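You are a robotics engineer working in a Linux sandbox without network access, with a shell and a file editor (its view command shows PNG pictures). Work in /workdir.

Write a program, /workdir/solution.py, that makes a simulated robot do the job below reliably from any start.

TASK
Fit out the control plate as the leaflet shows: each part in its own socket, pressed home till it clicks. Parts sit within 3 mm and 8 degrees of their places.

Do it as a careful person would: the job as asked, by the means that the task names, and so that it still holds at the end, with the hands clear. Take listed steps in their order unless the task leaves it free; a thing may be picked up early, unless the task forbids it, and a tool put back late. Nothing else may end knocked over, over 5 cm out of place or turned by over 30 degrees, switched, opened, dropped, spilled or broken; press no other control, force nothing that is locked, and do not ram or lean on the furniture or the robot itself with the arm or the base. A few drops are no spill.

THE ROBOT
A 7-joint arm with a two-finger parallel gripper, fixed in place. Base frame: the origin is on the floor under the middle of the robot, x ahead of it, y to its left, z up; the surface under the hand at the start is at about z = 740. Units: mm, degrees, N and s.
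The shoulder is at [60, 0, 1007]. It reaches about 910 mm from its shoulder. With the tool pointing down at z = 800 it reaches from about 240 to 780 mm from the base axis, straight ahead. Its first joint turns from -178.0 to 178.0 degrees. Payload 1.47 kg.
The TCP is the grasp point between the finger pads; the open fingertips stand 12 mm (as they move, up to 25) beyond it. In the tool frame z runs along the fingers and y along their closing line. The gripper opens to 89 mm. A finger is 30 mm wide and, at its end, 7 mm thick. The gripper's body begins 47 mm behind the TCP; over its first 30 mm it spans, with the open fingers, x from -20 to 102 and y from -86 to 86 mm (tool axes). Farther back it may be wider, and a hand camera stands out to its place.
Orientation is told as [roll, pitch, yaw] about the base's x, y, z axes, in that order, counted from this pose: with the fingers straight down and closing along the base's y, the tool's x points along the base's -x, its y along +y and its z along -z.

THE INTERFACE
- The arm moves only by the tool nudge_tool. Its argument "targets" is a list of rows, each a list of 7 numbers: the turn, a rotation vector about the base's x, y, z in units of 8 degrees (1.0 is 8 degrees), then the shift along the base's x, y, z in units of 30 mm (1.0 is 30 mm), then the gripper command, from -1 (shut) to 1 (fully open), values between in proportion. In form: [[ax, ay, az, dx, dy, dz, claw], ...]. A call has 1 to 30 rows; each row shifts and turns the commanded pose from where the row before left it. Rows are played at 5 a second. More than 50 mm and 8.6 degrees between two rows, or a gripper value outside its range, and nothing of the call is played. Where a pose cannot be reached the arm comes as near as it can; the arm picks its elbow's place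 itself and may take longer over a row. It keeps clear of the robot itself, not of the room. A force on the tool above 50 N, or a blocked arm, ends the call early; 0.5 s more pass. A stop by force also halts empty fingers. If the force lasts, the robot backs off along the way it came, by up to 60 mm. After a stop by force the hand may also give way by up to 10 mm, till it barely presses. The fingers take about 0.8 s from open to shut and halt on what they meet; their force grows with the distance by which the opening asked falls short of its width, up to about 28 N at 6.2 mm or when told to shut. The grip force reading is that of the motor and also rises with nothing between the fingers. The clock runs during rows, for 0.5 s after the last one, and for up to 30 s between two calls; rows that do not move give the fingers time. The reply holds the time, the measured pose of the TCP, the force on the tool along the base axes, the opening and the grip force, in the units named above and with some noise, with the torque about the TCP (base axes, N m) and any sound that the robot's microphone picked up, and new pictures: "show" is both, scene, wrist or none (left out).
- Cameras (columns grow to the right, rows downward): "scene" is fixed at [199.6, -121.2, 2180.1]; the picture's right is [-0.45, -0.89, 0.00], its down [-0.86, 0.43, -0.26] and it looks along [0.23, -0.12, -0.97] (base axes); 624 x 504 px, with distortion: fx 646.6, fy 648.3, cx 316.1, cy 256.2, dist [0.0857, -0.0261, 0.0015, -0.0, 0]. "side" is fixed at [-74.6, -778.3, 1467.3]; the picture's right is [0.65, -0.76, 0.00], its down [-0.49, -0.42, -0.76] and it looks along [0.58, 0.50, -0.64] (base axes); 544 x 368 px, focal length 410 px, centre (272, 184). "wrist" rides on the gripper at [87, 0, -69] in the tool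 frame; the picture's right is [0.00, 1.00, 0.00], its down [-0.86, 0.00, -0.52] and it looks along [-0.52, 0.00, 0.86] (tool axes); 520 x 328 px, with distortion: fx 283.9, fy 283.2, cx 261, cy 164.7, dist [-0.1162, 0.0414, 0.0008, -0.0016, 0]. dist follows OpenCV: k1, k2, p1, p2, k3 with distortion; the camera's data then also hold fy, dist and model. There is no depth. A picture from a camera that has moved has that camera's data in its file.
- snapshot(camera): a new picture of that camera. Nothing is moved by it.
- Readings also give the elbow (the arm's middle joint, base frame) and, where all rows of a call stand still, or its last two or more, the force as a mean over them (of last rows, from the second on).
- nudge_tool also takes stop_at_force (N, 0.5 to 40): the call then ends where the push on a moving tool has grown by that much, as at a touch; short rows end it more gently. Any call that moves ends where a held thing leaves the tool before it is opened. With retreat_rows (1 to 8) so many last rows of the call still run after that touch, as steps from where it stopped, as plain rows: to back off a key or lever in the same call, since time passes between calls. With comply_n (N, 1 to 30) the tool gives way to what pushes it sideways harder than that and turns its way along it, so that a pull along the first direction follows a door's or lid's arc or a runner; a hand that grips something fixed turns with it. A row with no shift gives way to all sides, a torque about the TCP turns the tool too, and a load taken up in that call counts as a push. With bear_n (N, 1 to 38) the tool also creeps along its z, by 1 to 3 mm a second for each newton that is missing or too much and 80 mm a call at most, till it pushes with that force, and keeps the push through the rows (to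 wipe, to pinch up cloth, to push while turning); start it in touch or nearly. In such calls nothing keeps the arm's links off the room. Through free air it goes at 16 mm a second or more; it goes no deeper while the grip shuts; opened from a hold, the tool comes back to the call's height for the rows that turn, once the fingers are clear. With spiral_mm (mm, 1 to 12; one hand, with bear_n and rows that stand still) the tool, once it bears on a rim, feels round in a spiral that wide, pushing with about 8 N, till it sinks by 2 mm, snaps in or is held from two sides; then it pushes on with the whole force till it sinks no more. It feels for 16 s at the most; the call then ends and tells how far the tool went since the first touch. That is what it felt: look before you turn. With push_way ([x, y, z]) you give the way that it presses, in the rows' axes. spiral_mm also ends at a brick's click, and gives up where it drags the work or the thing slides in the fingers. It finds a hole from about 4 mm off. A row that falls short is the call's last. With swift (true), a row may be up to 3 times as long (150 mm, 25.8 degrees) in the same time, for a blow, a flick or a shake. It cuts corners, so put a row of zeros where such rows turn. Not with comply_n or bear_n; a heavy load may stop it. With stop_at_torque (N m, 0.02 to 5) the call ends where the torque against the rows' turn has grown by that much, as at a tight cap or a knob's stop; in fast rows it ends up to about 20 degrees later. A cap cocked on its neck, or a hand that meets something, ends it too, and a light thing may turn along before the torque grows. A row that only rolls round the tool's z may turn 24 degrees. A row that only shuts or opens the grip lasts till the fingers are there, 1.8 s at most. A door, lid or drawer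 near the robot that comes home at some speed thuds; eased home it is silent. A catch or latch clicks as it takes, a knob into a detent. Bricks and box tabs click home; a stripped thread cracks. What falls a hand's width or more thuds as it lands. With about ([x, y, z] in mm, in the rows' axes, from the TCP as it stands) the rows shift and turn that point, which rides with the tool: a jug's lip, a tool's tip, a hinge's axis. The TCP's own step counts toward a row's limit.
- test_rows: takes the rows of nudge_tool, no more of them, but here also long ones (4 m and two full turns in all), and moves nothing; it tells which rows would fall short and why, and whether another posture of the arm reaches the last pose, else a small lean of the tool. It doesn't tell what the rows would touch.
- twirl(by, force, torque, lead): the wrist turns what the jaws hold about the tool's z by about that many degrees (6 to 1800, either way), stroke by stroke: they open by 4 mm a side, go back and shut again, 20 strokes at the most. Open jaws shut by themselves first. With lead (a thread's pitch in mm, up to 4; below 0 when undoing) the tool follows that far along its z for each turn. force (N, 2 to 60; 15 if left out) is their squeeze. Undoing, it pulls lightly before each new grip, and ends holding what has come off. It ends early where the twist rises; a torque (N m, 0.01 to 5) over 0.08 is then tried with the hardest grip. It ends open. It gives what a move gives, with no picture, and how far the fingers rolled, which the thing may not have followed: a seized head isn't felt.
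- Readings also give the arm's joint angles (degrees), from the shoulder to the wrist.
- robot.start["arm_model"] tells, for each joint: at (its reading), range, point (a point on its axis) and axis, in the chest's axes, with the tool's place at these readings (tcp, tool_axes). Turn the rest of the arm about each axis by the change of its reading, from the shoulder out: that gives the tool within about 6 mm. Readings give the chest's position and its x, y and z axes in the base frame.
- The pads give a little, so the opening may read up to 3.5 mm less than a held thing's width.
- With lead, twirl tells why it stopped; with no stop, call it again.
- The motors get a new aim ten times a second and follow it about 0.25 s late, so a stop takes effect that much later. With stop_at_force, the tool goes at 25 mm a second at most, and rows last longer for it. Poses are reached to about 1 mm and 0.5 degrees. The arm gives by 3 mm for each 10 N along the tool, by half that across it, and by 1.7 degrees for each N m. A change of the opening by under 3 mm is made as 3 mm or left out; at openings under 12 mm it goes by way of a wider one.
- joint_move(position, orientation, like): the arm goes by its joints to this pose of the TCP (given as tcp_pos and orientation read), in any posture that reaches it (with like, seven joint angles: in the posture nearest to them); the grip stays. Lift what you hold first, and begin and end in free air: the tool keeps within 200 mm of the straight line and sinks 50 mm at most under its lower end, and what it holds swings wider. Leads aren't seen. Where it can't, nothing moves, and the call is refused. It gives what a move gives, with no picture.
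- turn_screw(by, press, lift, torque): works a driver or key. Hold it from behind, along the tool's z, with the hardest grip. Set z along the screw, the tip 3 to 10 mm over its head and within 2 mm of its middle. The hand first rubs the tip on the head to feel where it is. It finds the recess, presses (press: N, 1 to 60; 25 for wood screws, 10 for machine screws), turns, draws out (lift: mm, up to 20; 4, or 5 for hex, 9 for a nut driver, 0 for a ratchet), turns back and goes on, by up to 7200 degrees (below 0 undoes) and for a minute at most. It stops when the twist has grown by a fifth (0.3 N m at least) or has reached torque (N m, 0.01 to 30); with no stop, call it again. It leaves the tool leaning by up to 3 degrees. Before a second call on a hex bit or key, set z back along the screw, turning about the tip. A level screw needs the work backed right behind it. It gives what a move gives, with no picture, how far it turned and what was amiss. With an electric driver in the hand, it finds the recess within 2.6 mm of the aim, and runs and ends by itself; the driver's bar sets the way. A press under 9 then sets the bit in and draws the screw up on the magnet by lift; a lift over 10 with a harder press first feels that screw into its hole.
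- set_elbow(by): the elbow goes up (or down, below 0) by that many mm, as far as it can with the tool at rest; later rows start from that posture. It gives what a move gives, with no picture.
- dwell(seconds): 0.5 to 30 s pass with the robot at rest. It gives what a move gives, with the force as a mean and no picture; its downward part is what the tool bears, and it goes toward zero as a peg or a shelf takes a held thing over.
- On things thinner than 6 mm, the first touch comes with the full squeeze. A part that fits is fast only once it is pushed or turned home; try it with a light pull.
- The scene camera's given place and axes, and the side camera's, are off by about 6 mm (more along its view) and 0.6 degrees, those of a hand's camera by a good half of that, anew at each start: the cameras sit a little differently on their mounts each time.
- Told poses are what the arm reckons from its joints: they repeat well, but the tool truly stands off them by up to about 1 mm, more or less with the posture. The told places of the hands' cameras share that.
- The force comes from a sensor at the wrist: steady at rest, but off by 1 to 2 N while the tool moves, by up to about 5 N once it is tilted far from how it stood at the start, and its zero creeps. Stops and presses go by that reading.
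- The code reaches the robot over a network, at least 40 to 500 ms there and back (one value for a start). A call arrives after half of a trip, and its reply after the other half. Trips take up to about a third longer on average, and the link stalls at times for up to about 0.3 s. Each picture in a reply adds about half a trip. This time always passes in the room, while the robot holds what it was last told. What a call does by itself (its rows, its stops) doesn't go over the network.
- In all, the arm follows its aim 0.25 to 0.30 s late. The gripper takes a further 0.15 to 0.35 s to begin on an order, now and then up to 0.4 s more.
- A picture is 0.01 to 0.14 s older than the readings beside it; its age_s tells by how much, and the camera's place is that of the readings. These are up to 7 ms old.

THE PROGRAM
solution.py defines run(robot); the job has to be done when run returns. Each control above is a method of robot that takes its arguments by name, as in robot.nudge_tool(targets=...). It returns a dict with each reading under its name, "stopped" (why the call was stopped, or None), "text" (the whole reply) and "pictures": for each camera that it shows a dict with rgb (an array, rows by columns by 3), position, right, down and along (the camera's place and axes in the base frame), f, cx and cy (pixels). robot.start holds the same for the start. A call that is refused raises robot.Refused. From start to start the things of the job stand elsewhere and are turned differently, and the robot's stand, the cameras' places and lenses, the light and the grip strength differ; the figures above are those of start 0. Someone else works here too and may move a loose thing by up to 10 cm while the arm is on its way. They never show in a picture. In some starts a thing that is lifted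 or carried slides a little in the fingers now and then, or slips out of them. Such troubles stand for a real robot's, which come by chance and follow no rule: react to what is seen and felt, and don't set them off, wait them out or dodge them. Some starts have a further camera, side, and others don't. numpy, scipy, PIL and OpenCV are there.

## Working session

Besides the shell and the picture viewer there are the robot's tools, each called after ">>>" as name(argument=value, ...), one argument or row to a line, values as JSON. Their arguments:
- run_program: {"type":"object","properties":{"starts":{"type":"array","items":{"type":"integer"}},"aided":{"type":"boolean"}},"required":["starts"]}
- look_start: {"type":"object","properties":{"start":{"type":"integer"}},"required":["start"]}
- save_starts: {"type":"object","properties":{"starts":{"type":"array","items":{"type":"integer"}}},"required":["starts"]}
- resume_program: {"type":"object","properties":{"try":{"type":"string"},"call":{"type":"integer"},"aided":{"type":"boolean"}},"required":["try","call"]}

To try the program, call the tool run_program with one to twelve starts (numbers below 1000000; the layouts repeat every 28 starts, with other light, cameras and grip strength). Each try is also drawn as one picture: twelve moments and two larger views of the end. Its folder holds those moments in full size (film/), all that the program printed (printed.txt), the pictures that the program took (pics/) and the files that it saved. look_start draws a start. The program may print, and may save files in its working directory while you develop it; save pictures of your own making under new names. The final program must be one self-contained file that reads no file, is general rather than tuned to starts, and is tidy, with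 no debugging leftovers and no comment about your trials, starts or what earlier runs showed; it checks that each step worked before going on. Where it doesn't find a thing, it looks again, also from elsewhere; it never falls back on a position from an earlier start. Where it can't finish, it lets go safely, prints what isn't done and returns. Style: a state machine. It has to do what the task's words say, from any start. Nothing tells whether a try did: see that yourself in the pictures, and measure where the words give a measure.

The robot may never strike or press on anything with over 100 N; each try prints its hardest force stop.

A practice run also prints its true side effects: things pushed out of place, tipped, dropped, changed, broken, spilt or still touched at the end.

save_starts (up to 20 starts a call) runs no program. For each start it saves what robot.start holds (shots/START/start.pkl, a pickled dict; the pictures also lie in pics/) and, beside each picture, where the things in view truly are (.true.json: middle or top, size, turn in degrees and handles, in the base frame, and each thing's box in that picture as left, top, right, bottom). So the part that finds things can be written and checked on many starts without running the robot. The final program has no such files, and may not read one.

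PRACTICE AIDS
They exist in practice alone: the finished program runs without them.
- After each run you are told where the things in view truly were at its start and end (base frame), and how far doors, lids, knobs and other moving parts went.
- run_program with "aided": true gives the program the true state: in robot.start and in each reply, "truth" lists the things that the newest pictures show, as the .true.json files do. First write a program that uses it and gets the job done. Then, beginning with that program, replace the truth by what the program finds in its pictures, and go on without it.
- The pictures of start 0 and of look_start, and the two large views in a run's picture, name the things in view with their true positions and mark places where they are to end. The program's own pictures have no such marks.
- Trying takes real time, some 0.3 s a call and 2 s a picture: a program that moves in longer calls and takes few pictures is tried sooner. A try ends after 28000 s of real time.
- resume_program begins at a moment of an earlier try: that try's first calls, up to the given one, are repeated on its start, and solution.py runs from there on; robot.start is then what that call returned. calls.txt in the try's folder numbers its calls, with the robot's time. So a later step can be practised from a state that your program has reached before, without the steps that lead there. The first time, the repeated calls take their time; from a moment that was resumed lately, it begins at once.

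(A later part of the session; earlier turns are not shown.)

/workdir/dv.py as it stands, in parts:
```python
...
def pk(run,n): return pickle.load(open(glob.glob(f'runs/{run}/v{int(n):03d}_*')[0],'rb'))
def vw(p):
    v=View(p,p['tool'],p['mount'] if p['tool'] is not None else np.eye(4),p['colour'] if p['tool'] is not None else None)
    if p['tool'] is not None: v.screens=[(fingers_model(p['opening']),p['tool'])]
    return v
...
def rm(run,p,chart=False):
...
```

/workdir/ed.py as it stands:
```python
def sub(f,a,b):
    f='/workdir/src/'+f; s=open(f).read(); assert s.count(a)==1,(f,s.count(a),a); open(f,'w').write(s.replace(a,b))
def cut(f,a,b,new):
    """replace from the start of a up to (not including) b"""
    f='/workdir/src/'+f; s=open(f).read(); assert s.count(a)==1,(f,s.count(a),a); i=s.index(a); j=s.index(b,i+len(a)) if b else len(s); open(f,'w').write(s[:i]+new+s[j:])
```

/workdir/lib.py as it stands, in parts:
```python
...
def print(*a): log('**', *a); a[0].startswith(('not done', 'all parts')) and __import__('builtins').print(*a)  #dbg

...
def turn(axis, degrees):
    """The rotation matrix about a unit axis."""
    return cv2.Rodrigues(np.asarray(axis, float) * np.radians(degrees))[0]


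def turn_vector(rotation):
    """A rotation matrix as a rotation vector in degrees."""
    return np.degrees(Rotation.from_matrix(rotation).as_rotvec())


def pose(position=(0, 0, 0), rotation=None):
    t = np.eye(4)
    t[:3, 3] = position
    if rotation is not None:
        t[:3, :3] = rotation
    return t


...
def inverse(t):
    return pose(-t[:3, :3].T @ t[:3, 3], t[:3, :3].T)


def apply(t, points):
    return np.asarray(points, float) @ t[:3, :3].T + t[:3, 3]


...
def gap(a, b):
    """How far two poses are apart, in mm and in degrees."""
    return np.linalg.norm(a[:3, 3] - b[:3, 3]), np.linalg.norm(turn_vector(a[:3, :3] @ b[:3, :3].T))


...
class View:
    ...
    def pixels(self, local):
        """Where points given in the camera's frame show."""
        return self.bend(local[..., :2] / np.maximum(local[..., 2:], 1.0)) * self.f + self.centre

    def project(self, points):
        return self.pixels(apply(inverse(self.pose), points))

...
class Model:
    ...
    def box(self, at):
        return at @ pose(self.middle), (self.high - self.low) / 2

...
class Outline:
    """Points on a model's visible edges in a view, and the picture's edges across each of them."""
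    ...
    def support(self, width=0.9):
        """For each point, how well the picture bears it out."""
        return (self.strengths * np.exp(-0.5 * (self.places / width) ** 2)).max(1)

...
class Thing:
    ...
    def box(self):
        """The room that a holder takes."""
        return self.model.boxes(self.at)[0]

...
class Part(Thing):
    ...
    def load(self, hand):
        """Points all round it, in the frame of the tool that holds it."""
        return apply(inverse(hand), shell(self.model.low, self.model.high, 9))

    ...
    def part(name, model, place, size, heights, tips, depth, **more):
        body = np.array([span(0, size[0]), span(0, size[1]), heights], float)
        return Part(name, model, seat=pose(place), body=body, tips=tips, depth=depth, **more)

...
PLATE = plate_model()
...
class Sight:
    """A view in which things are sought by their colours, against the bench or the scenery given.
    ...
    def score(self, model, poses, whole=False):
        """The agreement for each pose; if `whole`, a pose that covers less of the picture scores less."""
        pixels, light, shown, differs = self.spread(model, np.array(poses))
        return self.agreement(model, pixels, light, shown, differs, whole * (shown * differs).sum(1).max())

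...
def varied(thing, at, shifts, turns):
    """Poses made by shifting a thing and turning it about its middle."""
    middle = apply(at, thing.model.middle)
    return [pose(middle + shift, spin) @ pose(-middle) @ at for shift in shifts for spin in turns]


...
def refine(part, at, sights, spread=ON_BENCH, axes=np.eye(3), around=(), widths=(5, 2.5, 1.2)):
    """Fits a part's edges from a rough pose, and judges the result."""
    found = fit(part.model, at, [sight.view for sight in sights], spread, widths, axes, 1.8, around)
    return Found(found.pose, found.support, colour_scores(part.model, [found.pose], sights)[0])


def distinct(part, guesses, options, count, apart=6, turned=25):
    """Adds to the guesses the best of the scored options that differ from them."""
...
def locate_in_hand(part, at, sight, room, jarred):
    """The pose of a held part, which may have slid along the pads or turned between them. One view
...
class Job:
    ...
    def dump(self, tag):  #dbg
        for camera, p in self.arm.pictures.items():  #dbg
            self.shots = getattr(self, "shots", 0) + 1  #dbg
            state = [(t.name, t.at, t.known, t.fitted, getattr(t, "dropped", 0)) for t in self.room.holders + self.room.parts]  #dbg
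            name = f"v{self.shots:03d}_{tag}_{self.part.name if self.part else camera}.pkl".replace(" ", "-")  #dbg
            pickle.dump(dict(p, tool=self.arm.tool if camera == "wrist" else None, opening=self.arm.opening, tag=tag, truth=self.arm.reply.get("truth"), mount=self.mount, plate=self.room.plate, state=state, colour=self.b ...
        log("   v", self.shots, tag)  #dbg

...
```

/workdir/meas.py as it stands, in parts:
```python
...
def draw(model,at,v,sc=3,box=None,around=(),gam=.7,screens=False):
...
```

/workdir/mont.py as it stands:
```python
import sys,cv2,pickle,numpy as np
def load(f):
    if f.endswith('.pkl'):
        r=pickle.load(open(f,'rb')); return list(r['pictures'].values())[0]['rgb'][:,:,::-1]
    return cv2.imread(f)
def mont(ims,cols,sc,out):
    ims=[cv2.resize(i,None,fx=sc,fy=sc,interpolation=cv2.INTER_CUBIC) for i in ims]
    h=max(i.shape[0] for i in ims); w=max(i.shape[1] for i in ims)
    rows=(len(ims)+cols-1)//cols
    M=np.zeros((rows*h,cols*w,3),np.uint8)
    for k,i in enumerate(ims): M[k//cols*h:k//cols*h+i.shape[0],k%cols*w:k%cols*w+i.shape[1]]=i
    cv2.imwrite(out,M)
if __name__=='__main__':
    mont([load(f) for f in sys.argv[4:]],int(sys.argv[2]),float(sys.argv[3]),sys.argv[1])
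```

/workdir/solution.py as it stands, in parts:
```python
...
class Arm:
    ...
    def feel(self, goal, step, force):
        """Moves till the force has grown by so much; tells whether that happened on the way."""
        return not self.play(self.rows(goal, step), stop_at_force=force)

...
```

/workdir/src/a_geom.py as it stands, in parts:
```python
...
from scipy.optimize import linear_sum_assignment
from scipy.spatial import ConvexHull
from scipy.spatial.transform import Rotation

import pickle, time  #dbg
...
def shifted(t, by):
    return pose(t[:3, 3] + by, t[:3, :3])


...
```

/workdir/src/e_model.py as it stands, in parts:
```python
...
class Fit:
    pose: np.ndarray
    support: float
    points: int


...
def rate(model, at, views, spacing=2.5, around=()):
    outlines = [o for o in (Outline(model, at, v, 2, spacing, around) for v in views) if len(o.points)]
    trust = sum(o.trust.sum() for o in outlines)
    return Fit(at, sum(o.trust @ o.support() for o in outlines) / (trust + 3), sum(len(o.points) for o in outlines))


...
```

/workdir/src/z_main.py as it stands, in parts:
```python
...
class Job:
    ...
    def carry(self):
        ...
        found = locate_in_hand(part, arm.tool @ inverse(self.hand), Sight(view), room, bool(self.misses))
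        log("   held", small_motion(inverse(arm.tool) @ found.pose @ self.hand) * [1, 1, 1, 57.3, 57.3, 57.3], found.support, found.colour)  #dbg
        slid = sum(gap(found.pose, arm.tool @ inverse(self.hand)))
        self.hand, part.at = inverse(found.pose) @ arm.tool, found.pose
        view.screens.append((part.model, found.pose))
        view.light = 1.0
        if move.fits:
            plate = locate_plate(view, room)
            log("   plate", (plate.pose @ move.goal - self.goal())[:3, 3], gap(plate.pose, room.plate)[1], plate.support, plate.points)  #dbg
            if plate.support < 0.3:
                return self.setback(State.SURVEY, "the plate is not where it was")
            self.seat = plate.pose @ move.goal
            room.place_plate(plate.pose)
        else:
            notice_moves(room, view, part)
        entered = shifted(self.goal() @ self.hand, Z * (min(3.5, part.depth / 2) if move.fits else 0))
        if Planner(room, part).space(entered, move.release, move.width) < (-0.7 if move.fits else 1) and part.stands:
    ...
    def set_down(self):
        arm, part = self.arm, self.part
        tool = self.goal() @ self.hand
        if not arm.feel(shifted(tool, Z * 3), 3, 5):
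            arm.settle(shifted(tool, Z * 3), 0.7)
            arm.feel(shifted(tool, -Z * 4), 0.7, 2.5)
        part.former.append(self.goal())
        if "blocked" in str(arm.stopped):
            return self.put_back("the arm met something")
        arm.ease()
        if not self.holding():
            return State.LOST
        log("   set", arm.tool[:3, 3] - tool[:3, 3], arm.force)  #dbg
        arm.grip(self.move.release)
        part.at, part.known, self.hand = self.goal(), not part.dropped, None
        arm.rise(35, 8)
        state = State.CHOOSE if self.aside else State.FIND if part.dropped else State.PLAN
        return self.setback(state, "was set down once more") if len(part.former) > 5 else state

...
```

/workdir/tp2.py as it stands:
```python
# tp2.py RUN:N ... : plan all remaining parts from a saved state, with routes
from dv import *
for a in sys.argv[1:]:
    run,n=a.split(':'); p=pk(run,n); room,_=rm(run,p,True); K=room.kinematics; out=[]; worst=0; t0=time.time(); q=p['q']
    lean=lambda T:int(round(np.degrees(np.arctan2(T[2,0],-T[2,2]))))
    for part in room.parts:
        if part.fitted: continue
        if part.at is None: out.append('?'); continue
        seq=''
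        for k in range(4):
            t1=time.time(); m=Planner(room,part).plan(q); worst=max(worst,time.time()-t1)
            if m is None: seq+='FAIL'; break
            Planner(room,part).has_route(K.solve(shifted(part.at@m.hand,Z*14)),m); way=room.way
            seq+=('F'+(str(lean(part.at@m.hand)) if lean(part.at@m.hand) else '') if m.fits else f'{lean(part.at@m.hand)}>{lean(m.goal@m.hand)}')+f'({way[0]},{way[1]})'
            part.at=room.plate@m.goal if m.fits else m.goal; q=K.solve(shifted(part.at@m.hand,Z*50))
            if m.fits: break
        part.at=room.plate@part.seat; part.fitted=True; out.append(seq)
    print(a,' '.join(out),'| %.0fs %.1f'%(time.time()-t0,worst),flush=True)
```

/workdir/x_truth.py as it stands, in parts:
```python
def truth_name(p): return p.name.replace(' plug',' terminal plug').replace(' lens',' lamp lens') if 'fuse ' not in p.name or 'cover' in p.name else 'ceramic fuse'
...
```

```bash
cd /workdir && cat meas.py | head -60; cat th.py
```

```text
from calib0 import *
from mont import mont
def mkview(p,m=np.eye(4)):
    v=View(p,p['tool'],m); v.screens=[(fingers_model(p['opening']),p['tool'])]; return v
def draw(model,at,v,sc=3,box=None,around=(),gam=.7,screens=False):
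    o=Outline(model,at,v,2,2.5,around)
    if box is None and len(o.points): box=np.r_[np.maximum(o.pixels.min(0)-12,0),o.pixels.max(0)+12].astype(int)
    if box is None: box=[0,0,v.width,v.height]
    im=v.rgb[box[1]:box[3],box[0]:box[2],::-1]; im=(255*(im/255.)**gam).astype(np.uint8)
    if sc>20: sc=sc/max(im.shape[:2])
    im=cv2.resize(im,None,fx=sc,fy=sc,interpolation=cv2.INTER_CUBIC)
    if len(o.points):
      for u,s in zip(o.pixels,o.support()): cv2.circle(im,tuple((((u-box[:2]+.5)*sc-.5)*16).round().astype(int)),16,(0,255,0) if s>.4 else (0,0,255),-1,cv2.LINE_AA,4)
    return im
def measure(build,par,sets,widths=(3,2,1.5,1,1,.8),fixed=(),spread=(20,20,.2,.05,.05,10),sp=1.5,sig=2.):
    """sets: list of [pose, views]; fits the free parameters and the poses"""
    par=dict(par); names=[n for n in par if n not in fixed]; n=len(names); tot=np.zeros(n+6*len(sets)); start=[s[0] for s in sets]
    pr=np.r_[np.full(n,1/sig**2),np.tile(stiffness(spread),len(sets))]
    for width in widths:
        M=Model(build(par)); D=np.array([(np.vstack([q[0] for q in build({**par,k:par[k]+.01})])-M.corners)/.01 for k in names])
        O=[];L=[]
        for i,(at,views) in enumerate(sets):
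            for v in views:
                o=Outline(M,at,v,np.ceil(2.2*width+1),sp)
                if not len(o.points): continue
                d=D[:,o.ends[:,0]]*(1-o.share)+D[:,o.ends[:,1]]*o.share
                l=np.zeros((len(o.points),len(tot))); l[:,:n]=np.einsum('pij,ij->ip',d,o.gradient@at[:3,:3]); l[:,n+6*i:n+6*i+6]=o.lever(pose(at[:3,3]))
                # each view may sway
                O.append(o);L.append(l)
        step=np.zeros(len(tot)); sw=np.zeros((len(O),3))
        for w in np.geomspace(width,.6*width,8):
            A=np.diag(pr); b=-pr*(tot+step); keep=[]
            for j,(o,l) in enumerate(zip(O,L)):
                g=o.gradient; off,f=o.pull(l@step+g@sw[j],w)
                C=np.linalg.inv((g.T*f)@g+np.eye(3)/.06**2); Bm=(l.T*f)@g; c=g.T@(f*off)-sw[j]/.06**2
                A+=(l.T*f)@l-Bm@C@Bm.T; b+=l.T@(f*off)-Bm@C@c; keep.append((C,Bm,c))
            dx=np.linalg.solve(A,b); step+=dx
            for j,(C,Bm,c) in enumerate(keep): sw[j]+=C@(c-Bm.T@dx)
        tot+=step
        for k,s in zip(names,step): par[k]+=s
        for i,s in enumerate(sets): fr=pose(start[i][:3,3]); s[0]=fr@twist(tot[n+6*i:n+6*i+6])@inverse(fr)@start[i]
    sd=np.sqrt(np.diag(np.linalg.inv(A)))
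    print('  '.join(f'{k}={par[k]:.2f}'+('?' if s>.15 else '') for k,s in zip(names,sd)))
    return par
# th.py RUN N... : in-hand fit overlay: expected | found
from meas import *
import lib
ims=[]
for n in sys.argv[2:]:
    f=glob.glob(f'runs/{sys.argv[1]}/v{int(n):03d}_*')[0]; p=pickle.load(open(f,'rb'))
    part=next(q for q in leaflet_parts() if q.name==p['part'])
    v=View(p,p['tool'],p['mount'],p['colour']); v.screens=[(fingers_model(p['opening']),p['tool'])]; v.light=.3
    at=p['tool']@inverse(p['hand'])
    class R: plate=p['plate']
    fo=locate_in_hand(part,at,Sight(v),R)
    e=refine(part,at,[Sight(v)],(2.5,.3,2,.5,4,.5),v.tool[:3,:3],[(PLATE,R.plate)],(4,2.5,1.5,1))
    print(n,small_motion(inverse(p['tool'])@fo.pose@p['hand'])*[1,1,1,57.3,57.3,57.3],fo.support,fo.colour,'exp',small_motion(inverse(p['tool'])@e.pose@p['hand'])*[1,1,1,57.3,57.3,57.3],e.support,e.colour)
    c=v.project(apply(at,part.model.middle)).astype(int); box=np.r_[c-48,c+48]
    ims+=[draw(part.model,a,v,4,box) for a in (at,e.pose,fo.pose)]
mont(ims,6,.66,'/tmp/m.png')
```

```bash
cd /workdir && cat > th5.py <<'E'
# th5.py RUN:N ... overlay plain | firm | free
from dv import *
ims=[]
for a in sys.argv[1:]:
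    run,n=a.split(':'); p=pk(run,n); room,part=rm(run,p); v=vw(p); v.light=.3; S=Sight(v); at=p['tool']@inverse(p['hand']); ax=v.tool[:3,:3]
    free=locate_in_hand(part,at,S,room,False)
    firm=refine(part,at,[S],(1,.3,.06,.2,.15,.3),ax,[(PLATE,room.plate)],(3,1.5,1))
    print(a,'firm',firm.support,firm.colour,'free',free.support,free.colour, 'opening',p['opening'])
    c=v.project(apply(at,part.model.middle)).astype(int); box=np.r_[c-44,c+44]
    im=v.rgb[box[1]:box[3],box[0]:box[2],::-1]; im=(255*(im/255.)**.7).astype(np.uint8)
    ims+=[cv2.resize(im,None,fx=5,fy=5,interpolation=cv2.INTER_CUBIC)]+[draw(part.model,q,v,5,box) for q in (firm.pose,free.pose)]
mont(ims,3,1,'/tmp/m.png')
E
python3 th5.py 017_start54:66 017_start54:93
```

```text
017_start54:66 firm 0.5861194964772433 0.8283360089762798 free 0.7365768003944849 0.9169332788811361 opening 22.8
017_start54:93 firm 0.5388940188515771 0.8424077128100921 free 0.7577646280213959 0.9156799366031356 opening 22.8
```

View /tmp/m.png

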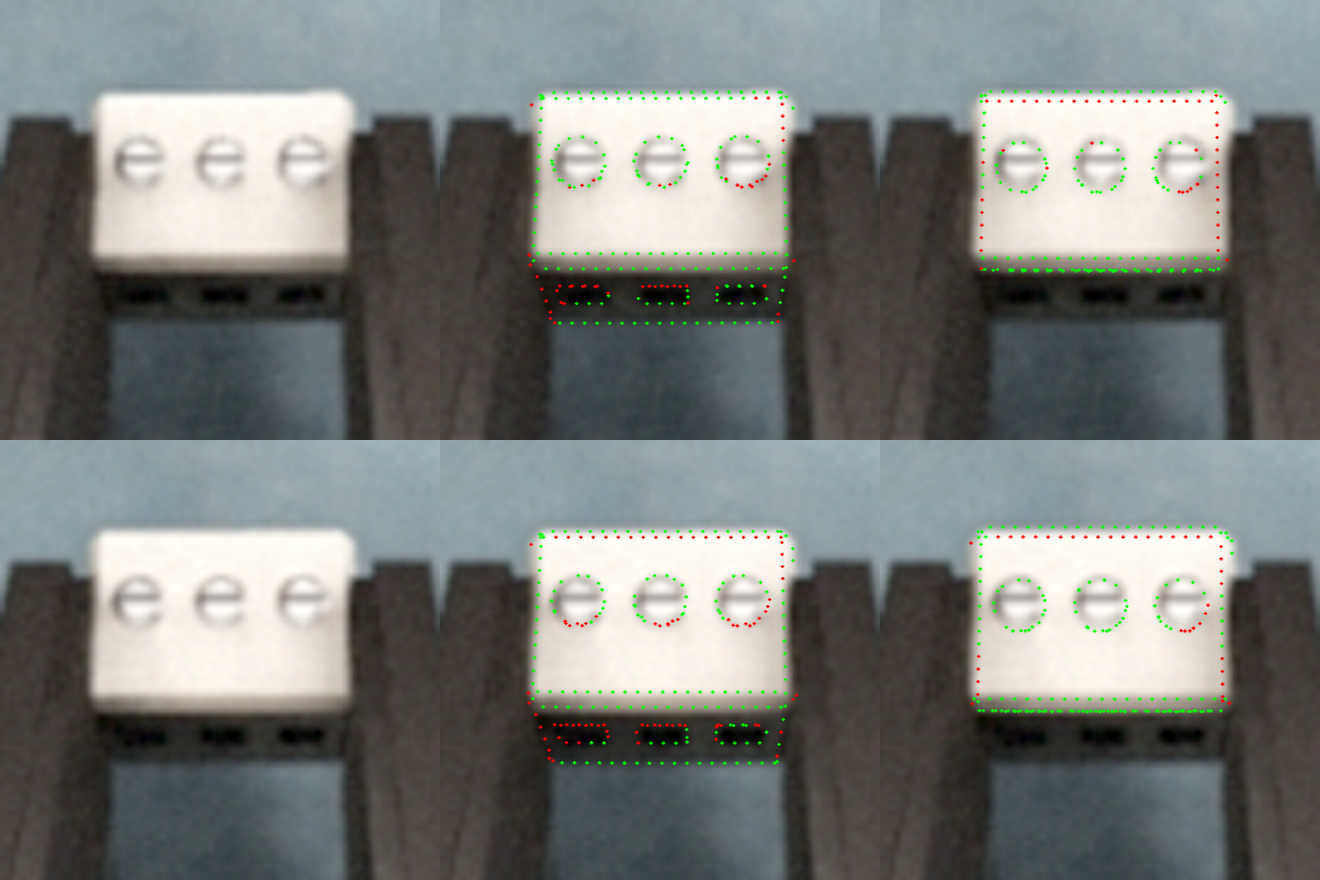

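```bash
cd /workdir && cat > th6.py <<'E'
# candidates of the in-hand fit, with features
from dv import *
out=[]
for f in sorted(sum((glob.glob(f'runs/{g}') for g in sys.argv[2:]),[])):
    p=pickle.load(open(f,'rb')); run=f.split('/')[1]; room,part=rm(run,p); v=vw(p); v.light=.3; S=Sight(v); at=p['tool']@inverse(p['hand']); ax=v.tool[:3,:3]
    around=[(PLATE,room.plate)]
    def fitted(guess, along, pitch):
        return refine(part, guess, [S], (2.5, 0.3, along, 0.3, pitch, 0.4), ax, around, (4, 2.5, 1.5, 1))
    shifts = [ax @ (dx, 0, dz) for dx in range(-12, 13, 3) for dz in range(-9, 16, 3)]
    poses = varied(part, at, shifts, [turn(ax[:, 1], pitch) for pitch in range(-32, 33, 8)])
    guesses = distinct(part, [at], list(zip(S.score(part.model, poses), poses)), 9, 3.5, 9)
    res=[fitted(at,.06,.15),fitted(at,2,.15)]+[fitted(g,2,4) for g in guesses]
    m=part.model.middle; d=lambda T:(apply(T,m)-apply(at,m))@ax
    t=min([t for t in p['truth'] if t['name']==truth_name(part)],key=lambda t:np.linalg.norm(apply(at,m)-t['centre']),default=None)
    if not t: continue
    tr=(np.array(t['centre'])+(0,0,room.bench-740)-apply(at,m))@ax
    C=[]
    for r in res:
        o=Outline(part.model,r.pose,v,2,1.8,around)
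        if len(o.points):
            dd=np.linalg.norm(o.pixels[:,None]-o.pixels[None],axis=2); crowd=np.exp(-.5*(dd/1.0)**2).sum(1); w=o.trust/crowd*1.4; s=o.support()
            ft=(w.sum(),w@s,o.trust.sum(),o.trust@s)
        else: ft=(0,0,0,0)
        up=np.abs(r.pose[2,:3]).max()
        C.append(dict(d=d(r.pose),pit=(turn_vector(r.pose[:3,:3]@at[:3,:3].T)@ax)[1],tilt=np.degrees(np.arccos(min(up,1))),sup=r.support,col=r.colour,gap=gap(r.pose,at),ft=ft))
    out.append(dict(f=f,name=part.name,tr=tr,tilt=min(t['tilt'],abs(90-t['tilt'])),C=C))
pickle.dump(out,open(sys.argv[1],'wb'))
E
(timeout 570 python3 th6.py /tmp/c17.pkl "017*/v*_held_*" "014_start[345]/v*_held_*" & timeout 570 python3 th6.py /tmp/c15.pkl "015*/v*_held_*"; wait); ls -la /tmp/c1?.pkl
```

```text
-rw-r--r-- 1 agent agent 835235 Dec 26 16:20 /tmp/c15.pkl
-rw-r--r-- 1 agent agent 766667 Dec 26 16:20 /tmp/c17.pkl
```

```bash
cd /workdir && cat > th7.py <<'E'
import pickle,numpy as np,itertools
D=pickle.load(open('/tmp/c15.pkl','rb'))+pickle.load(open('/tmp/c17.pkl','rb'))
def err(e,c): return np.hypot(c['d'][0]-e['tr'][0],.5*(c['d'][2]-e['tr'][2]))+.25*abs(c['tilt']-e['tilt'])
def old(e,k,c): return (0.08*(c['gap'][0]<1),.04,0)[min(k,2)]+1.4*c['sup']+.6*c['col']-.007*sum(c['gap'])
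def mk(base,mix,b0=.08,b1=.04,pen=.007,wc=.6,ded=1):
    def f(e,k,c):
        i=0 if ded else 2
        W=max(q['ft'][i] for q in e['C'])
        w,ws=c['ft'][i:i+2]
        s=base+(ws-base*w)/(mix*W+(1-mix)*w+3)
        return (b0*(c['gap'][0]<1),b1,0)[min(k,2)]+1.4*s+wc*c['col']-pen*sum(c['gap'])
    return f
def ev(f,show=False):
    E=[]
    for e in D:
        c=max(enumerate(e['C']),key=lambda kc:f(e,*kc))[1]; E.append(err(e,c))
        if show and E[-1]>2.5: print(e['f'][5:],c['d'].round(1),round(c['pit'],1),e['tr'].round(1),e['tilt'],'best',round(min(err(e,q) for q in e['C']),1))
    E=np.array(E); return round(E.mean(),3),(E>1.5).sum(),(E>2.5).sum(),(E>4).sum()
if __name__=='__main__':
    print(len(D),'old',ev(old))
    for ded,base,mix in itertools.product((0,1),(0,.2,.35),(0,.5,1)): print(ded,base,mix,ev(mk(base,mix,ded=ded)))
E
python3 th7.py
```

```text
523 old (np.float64(0.964), np.int64(51), np.int64(18), np.int64(14))
0 0 0 (np.float64(0.964), np.int64(51), np.int64(18), np.int64(14))
0 0 0.5 (np.float64(0.946), np.int64(50), np.int64(16), np.int64(12))
0 0 1 (np.float64(0.914), np.int64(52), np.int64(13), np.int64(9))
0 0.2 0 (np.float64(0.964), np.int64(50), np.int64(18), np.int64(14))
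0 0.2 0.5 (np.float64(0.938), np.int64(50), np.int64(16), np.int64(12))
0 0.2 1 (np.float64(0.926), np.int64(49), np.int64(15), np.int64(10))
0 0.35 0 (np.float64(0.964), np.int64(50), np.int64(18), np.int64(14))
0 0.35 0.5 (np.float64(0.935), np.int64(48), np.int64(15), np.int64(12))
0 0.35 1 (np.float64(0.953), np.int64(51), np.int64(17), np.int64(13))
1 0 0 (np.float64(0.892), np.int64(47), np.int64(11), np.int64(8))
1 0 0.5 (np.float64(0.886), np.int64(46), np.int64(10), np.int64(8))
1 0 1 (np.float64(0.897), np.int64(50), np.int64(11), np.int64(8))
1 0.2 0 (np.float64(0.892), np.int64(47), np.int64(11), np.int64(8))
1 0.2 0.5 (np.float64(0.886), np.int64(45), np.int64(10), np.int64(8))
1 0.2 1 (np.float64(0.892), np.int64(48), np.int64(10), np.int64(8))
1 0.35 0 (np.float64(0.892), np.int64(47), np.int64(11), np.int64(8))
1 0.35 0.5 (np.float64(0.887), np.int64(45), np.int64(10), np.int64(8))
1 0.35 1 (np.float64(0.886), np.int64(45), np.int64(10), np.int64(8))
```

```bash
cd /workdir && python3 -c "
from th7 import *
print(ev(mk(0,0),True))
for b0,b1,pen,wc in itertools.product((.04,.08,.12),(.02,.04,.08),(.004,.007,.01),(.3,.6)): print(b0,b1,pen,wc,*ev(mk(0,0,b0,b1,pen,wc)))
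" | sort -k5 -n | head -50
```

```text
015_start42/v065_held_brown-plug.pkl [ 1.4 -1.8 -2.4] -0.1 [-2.3  0.1 -0.9] 1 best 1.9
(np.float64(0.892), np.int64(47), np.int64(11), np.int64(8))
015_start38/v075_held_fuse-1.pkl [-0.1  0.2 -0. ] -0.1 [-1.3 -0.9 -0. ] 30 best 8.6
015_start41/v165_held_yellow-relay.pkl [0.5 0.1 0. ] -0.2 [-2.2 -0.9  1.1] 0 best 1.9
015_start48/v069_held_fuse-1.pkl [-0.1  0.  -0. ] -0.2 [ 0.3 -0.2 -0.7] 76 best 17.0
017_start51/v049_held_flame-card.pkl [-0.4 -0.   0. ] -0.2 [-0.9 -1.1  0.2] 1 best 3.9
017_start54/v067_held_white-plug.pkl [ 0.  -0.1 -0. ] 0.0 [ 0.9 -0.5 -6.4] 16 best 2.4
017_start54/v076_held_white-plug.pkl [ 0.1  0.1 -0. ] 0.0 [ 0.5  0.3 -6.7] 17 best 2.8
017_start54/v085_held_white-plug.pkl [0.3 0.  0. ] 0.0 [ 0.4  0.4 -5.6] 16 best 6.6
017_start54/v094_held_white-plug.pkl [-0.   0.1  0. ] -0.0 [-1.1  0.  -4.2] 16 best 6.3
017_start54/v103_held_white-plug.pkl [ 0.  -0.1 -0. ] 0.0 [ 0.9  0.2 -7. ] 16 best 7.1
0.08 0.04 0.01 0.3 0.887 45 10 8
0.08 0.04 0.01 0.6 0.887 46 10 8
0.12 0.08 0.004 0.6 0.887 46 10 8
0.12 0.08 0.01 0.3 0.887 45 10 8
0.08 0.02 0.007 0.3 0.888 45 12 8
0.12 0.08 0.01 0.6 0.888 46 10 8
0.08 0.02 0.004 0.3 0.889 45 12 8
0.12 0.04 0.01 0.3 0.889 43 11 9
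0.12 0.08 0.004 0.3 0.889 46 10 8
0.12 0.08 0.007 0.3 0.889 46 10 8
0.12 0.08 0.007 0.6 0.889 46 10 8
0.08 0.02 0.007 0.6 0.89 46 12 8
0.12 0.04 0.01 0.6 0.89 43 11 9
0.12 0.02 0.007 0.3 0.891 44 13 9
0.12 0.02 0.01 0.3 0.891 44 13 9
0.08 0.04 0.004 0.3 0.892 46 11 8
0.08 0.04 0.007 0.6 0.892 47 11 8
0.12 0.02 0.01 0.6 0.892 44 13 9
0.08 0.04 0.007 0.3 0.893 47 11 8
0.12 0.04 0.004 0.3 0.893 44 12 9
0.12 0.04 0.004 0.6 0.893 44 12 9
0.12 0.04 0.007 0.3 0.893 44 12 9
0.12 0.04 0.007 0.6 0.893 44 12 9
0.08 0.02 0.01 0.3 0.897 46 13 9
0.08 0.02 0.01 0.6 0.897 47 13 9
0.12 0.02 0.004 0.3 0.897 45 13 9
0.12 0.02 0.004 0.6 0.897 45 13 9
0.12 0.02 0.007 0.6 0.897 45 13 9
0.04 0.02 0.01 0.3 0.903 48 12 8
0.04 0.02 0.01 0.6 0.903 47 11 8
0.04 0.02 0.007 0.6 0.905 47 11 8
0.04 0.02 0.007 0.3 0.909 49 12 8
0.04 0.02 0.004 0.3 0.915 47 12 9
0.08 0.02 0.004 0.6 0.916 47 14 10
0.08 0.04 0.004 0.6 0.917 48 13 10
0.08 0.08 0.01 0.6 0.922 50 9 8
0.04 0.04 0.01 0.6 0.923 49 9 8
0.08 0.08 0.007 0.3 0.923 50 9 8
0.08 0.08 0.007 0.6 0.923 50 9 8
```

```bash
cd /workdir && python3 - <<'E'
from ed import *
sub('src/e_model.py','''    outlines = [o for o in (Outline(model, at, v, 2, spacing, around) for v in views) if len(o.points)]
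    trust = sum(o.trust.sum() for o in outlines)
    return Fit(at, sum(o.trust @ o.support() for o in outlines) / (trust + 3), sum(len(o.points) for o in outlines))
''','''    """How well the views bear out a model's edges. Edges that fall together count as one."""
    support, trust = 0.0, 3.0
    for outline in (Outline(model, at, view, 2, spacing, around) for view in views):
        if len(outline.points):
            crowd = np.exp(-0.5 * cdist(outline.pixels, outline.pixels, "sqeuclidean")).sum(1)
            weights = outline.trust / np.maximum(crowd / 1.4, 1)
            support, trust = support + weights @ outline.support(), trust + weights.sum()
    return Fit(at, support / trust)
''')
sub('src/e_model.py','''    support: float
    points: int
''','''    support: float
''')
sub('src/a_geom.py','from scipy.spatial import ConvexHull\n','from scipy.spatial import ConvexHull\nfrom scipy.spatial.distance import cdist\n')
sub('src/z_main.py',', plate.support, plate.points)',', plate.support)')
sub('src/z_main.py','arm.feel(shifted(tool, -Z * 4), 0.7, 2.5)','arm.feel(shifted(tool, -Z * 12), 0.7, 2.5)')
E
python3 build.py lib && timeout 300 python3 th3.py "017_start54/v0[6-9]*_held_white*" "015_start29/v028*" "015_start42/v048*" && python3 build.py && python3 -m py_compile solution.py && timeout 280 python3 tp2.py 017_start53:20 | tail -20
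```

```text
29 028 orange rela firm  1.6 0.45 free -6.8  7.4 17.1 0.66 true -6.8  6.9 18
42 048 green plug  firm  0.5 0.34 free -5.7  6.1 -10.6 0.79 true -6.1  5.7 10
54 066 white plug  firm  0.3 0.59 free -1.7  7.5 16.0 0.74 true -0.1  1.5 0
54 067 white plug  firm  0.0 0.70 free  0.0 -0.0  0.0 0.70 true  0.9 -6.4 16
54 071 white plug  firm  1.2 0.74 free  0.1  1.5  1.7 0.83 true -0.7  1.1 2
54 075 white plug  firm  0.4 0.59 free -0.9  6.9 16.3 0.74 true -0.3  0.3 0
54 076 white plug  firm  0.1 0.75 free  0.1 -0.0  0.0 0.75 true  0.5 -6.7 17
54 080 white plug  firm -0.0 0.84 free -0.0 -0.0 -0.1 0.84 true -0.6 -0.5 0
54 084 white plug  firm  0.4 0.57 free -0.2  6.1 16.5 0.75 true  0.1  0.5 0
54 085 white plug  firm  0.3 0.76 free  0.3  0.0  0.0 0.76 true  0.4 -5.6 16
54 089 white plug  firm  0.1 0.78 free  0.1 -0.0 -0.1 0.78 true -1.0  0.3 0
54 093 white plug  firm  0.1 0.54 free  0.9  4.5 16.6 0.76 true -0.1  0.1 0
54 094 white plug  firm -0.0 0.76 free -0.0  0.0 -0.0 0.77 true -1.1 -4.2 16
54 098 white plug  firm -0.0 0.84 free -0.0 -0.0 -0.1 0.83 true -0.7  0.4 0
017_start53:20 F(55,4) 0>0(25,2)60>-30(25,9)F(70,2) -30>60(25,9)F(55,2) 60>-30(25,2)F(55,4) -30>60(40,7)F(40,4) 55>-35(25,9)F(90,2) -30>60(25,7)F(40,4) F(40,2) F(25,2) F(55,2) 10>10(25,3)F(55,2) F(40,3) F(40,4) | 12s 0.8Traceback (most recent call last):
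  File "<stdin>", line 2, in <module>
  File "/workdir/ed.py", line 2, in sub
    f='/workdir/src/'+f; s=open(f).read(); assert s.count(a)==1,(f,s.count(a),a); open(f,'w').write(s.replace(a,b))
                           ~~~~^^^
FileNotFoundError: [Errno 2] No such file or directory: '/workdir/src/src/e_model.py'
```

```bash
cd /workdir && python3 - <<'E'
from ed import *
sub('e_model.py','''    outlines = [o for o in (Outline(model, at, v, 2, spacing, around) for v in views) if len(o.points)]
    trust = sum(o.trust.sum() for o in outlines)
    return Fit(at, sum(o.trust @ o.support() for o in outlines) / (trust + 3), sum(len(o.points) for o in outlines))
''','''    """How well the views bear out a model's edges. Edges that fall together count as one."""
    support, trust = 0.0, 3.0
    for outline in (Outline(model, at, view, 2, spacing, around) for view in views):
        if len(outline.points):
            crowd = np.exp(-0.5 * cdist(outline.pixels, outline.pixels, "sqeuclidean")).sum(1)
            weights = outline.trust / np.maximum(crowd / 1.4, 1)
            support, trust = support + weights @ outline.support(), trust + weights.sum()
    return Fit(at, support / trust)
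''')
sub('e_model.py','''    support: float
    points: int
''','''    support: float
''')
sub('a_geom.py','from scipy.spatial import ConvexHull\n','from scipy.spatial import ConvexHull\nfrom scipy.spatial.distance import cdist\n')
sub('z_main.py',', plate.support, plate.points)',', plate.support)')
sub('z_main.py','arm.feel(shifted(tool, -Z * 4), 0.7, 2.5)','arm.feel(shifted(tool, -Z * 12), 0.7, 2.5)')
E
grep -n "\.points" src/z_main.py src/i_find.py; python3 build.py lib && timeout 300 python3 th3.py "017_start54/v0[6-9]*_held_white*" "015_start29/v028*" "015_start42/v048*" && python3 build.py && python3 -m py_compile solution.py
```

```text
29 028 orange rela firm  1.6 0.40 free -6.8  7.4 17.1 0.63 true -6.8  6.9 18
42 048 green plug  firm  0.5 0.36 free -5.7  6.1 -10.6 0.78 true -6.1  5.7 10
54 066 white plug  firm  0.3 0.61 free  0.3 -0.0  0.1 0.61 true -0.1  1.5 0
54 067 white plug  firm  0.0 0.64 free  0.0 -0.0  0.0 0.64 true  0.9 -6.4 16
54 071 white plug  firm  1.2 0.74 free  0.4  1.3  1.7 0.85 true -0.7  1.1 2
54 075 white plug  firm  0.4 0.62 free  0.4 -0.0  0.0 0.62 true -0.3  0.3 0
54 076 white plug  firm  0.1 0.66 free  0.1 -0.0  0.0 0.66 true  0.5 -6.7 17
54 080 white plug  firm -0.0 0.85 free -0.0 -0.0 -0.1 0.85 true -0.6 -0.5 0
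54 084 white plug  firm  0.4 0.60 free  0.4 -0.0  0.1 0.60 true  0.1  0.5 0
54 085 white plug  firm  0.3 0.68 free  0.3  0.0  0.0 0.68 true  0.4 -5.6 16
54 089 white plug  firm  0.1 0.78 free  0.1 -0.0 -0.1 0.78 true -1.0  0.3 0
54 093 white plug  firm  0.1 0.58 free  0.1 -0.0  0.0 0.57 true -0.1  0.1 0
54 094 white plug  firm -0.0 0.69 free -0.0  0.0 -0.0 0.69 true -1.1 -4.2 16
54 098 white plug  firm -0.0 0.85 free -0.0 -0.0 -0.1 0.84 true -0.7  0.4 0
```

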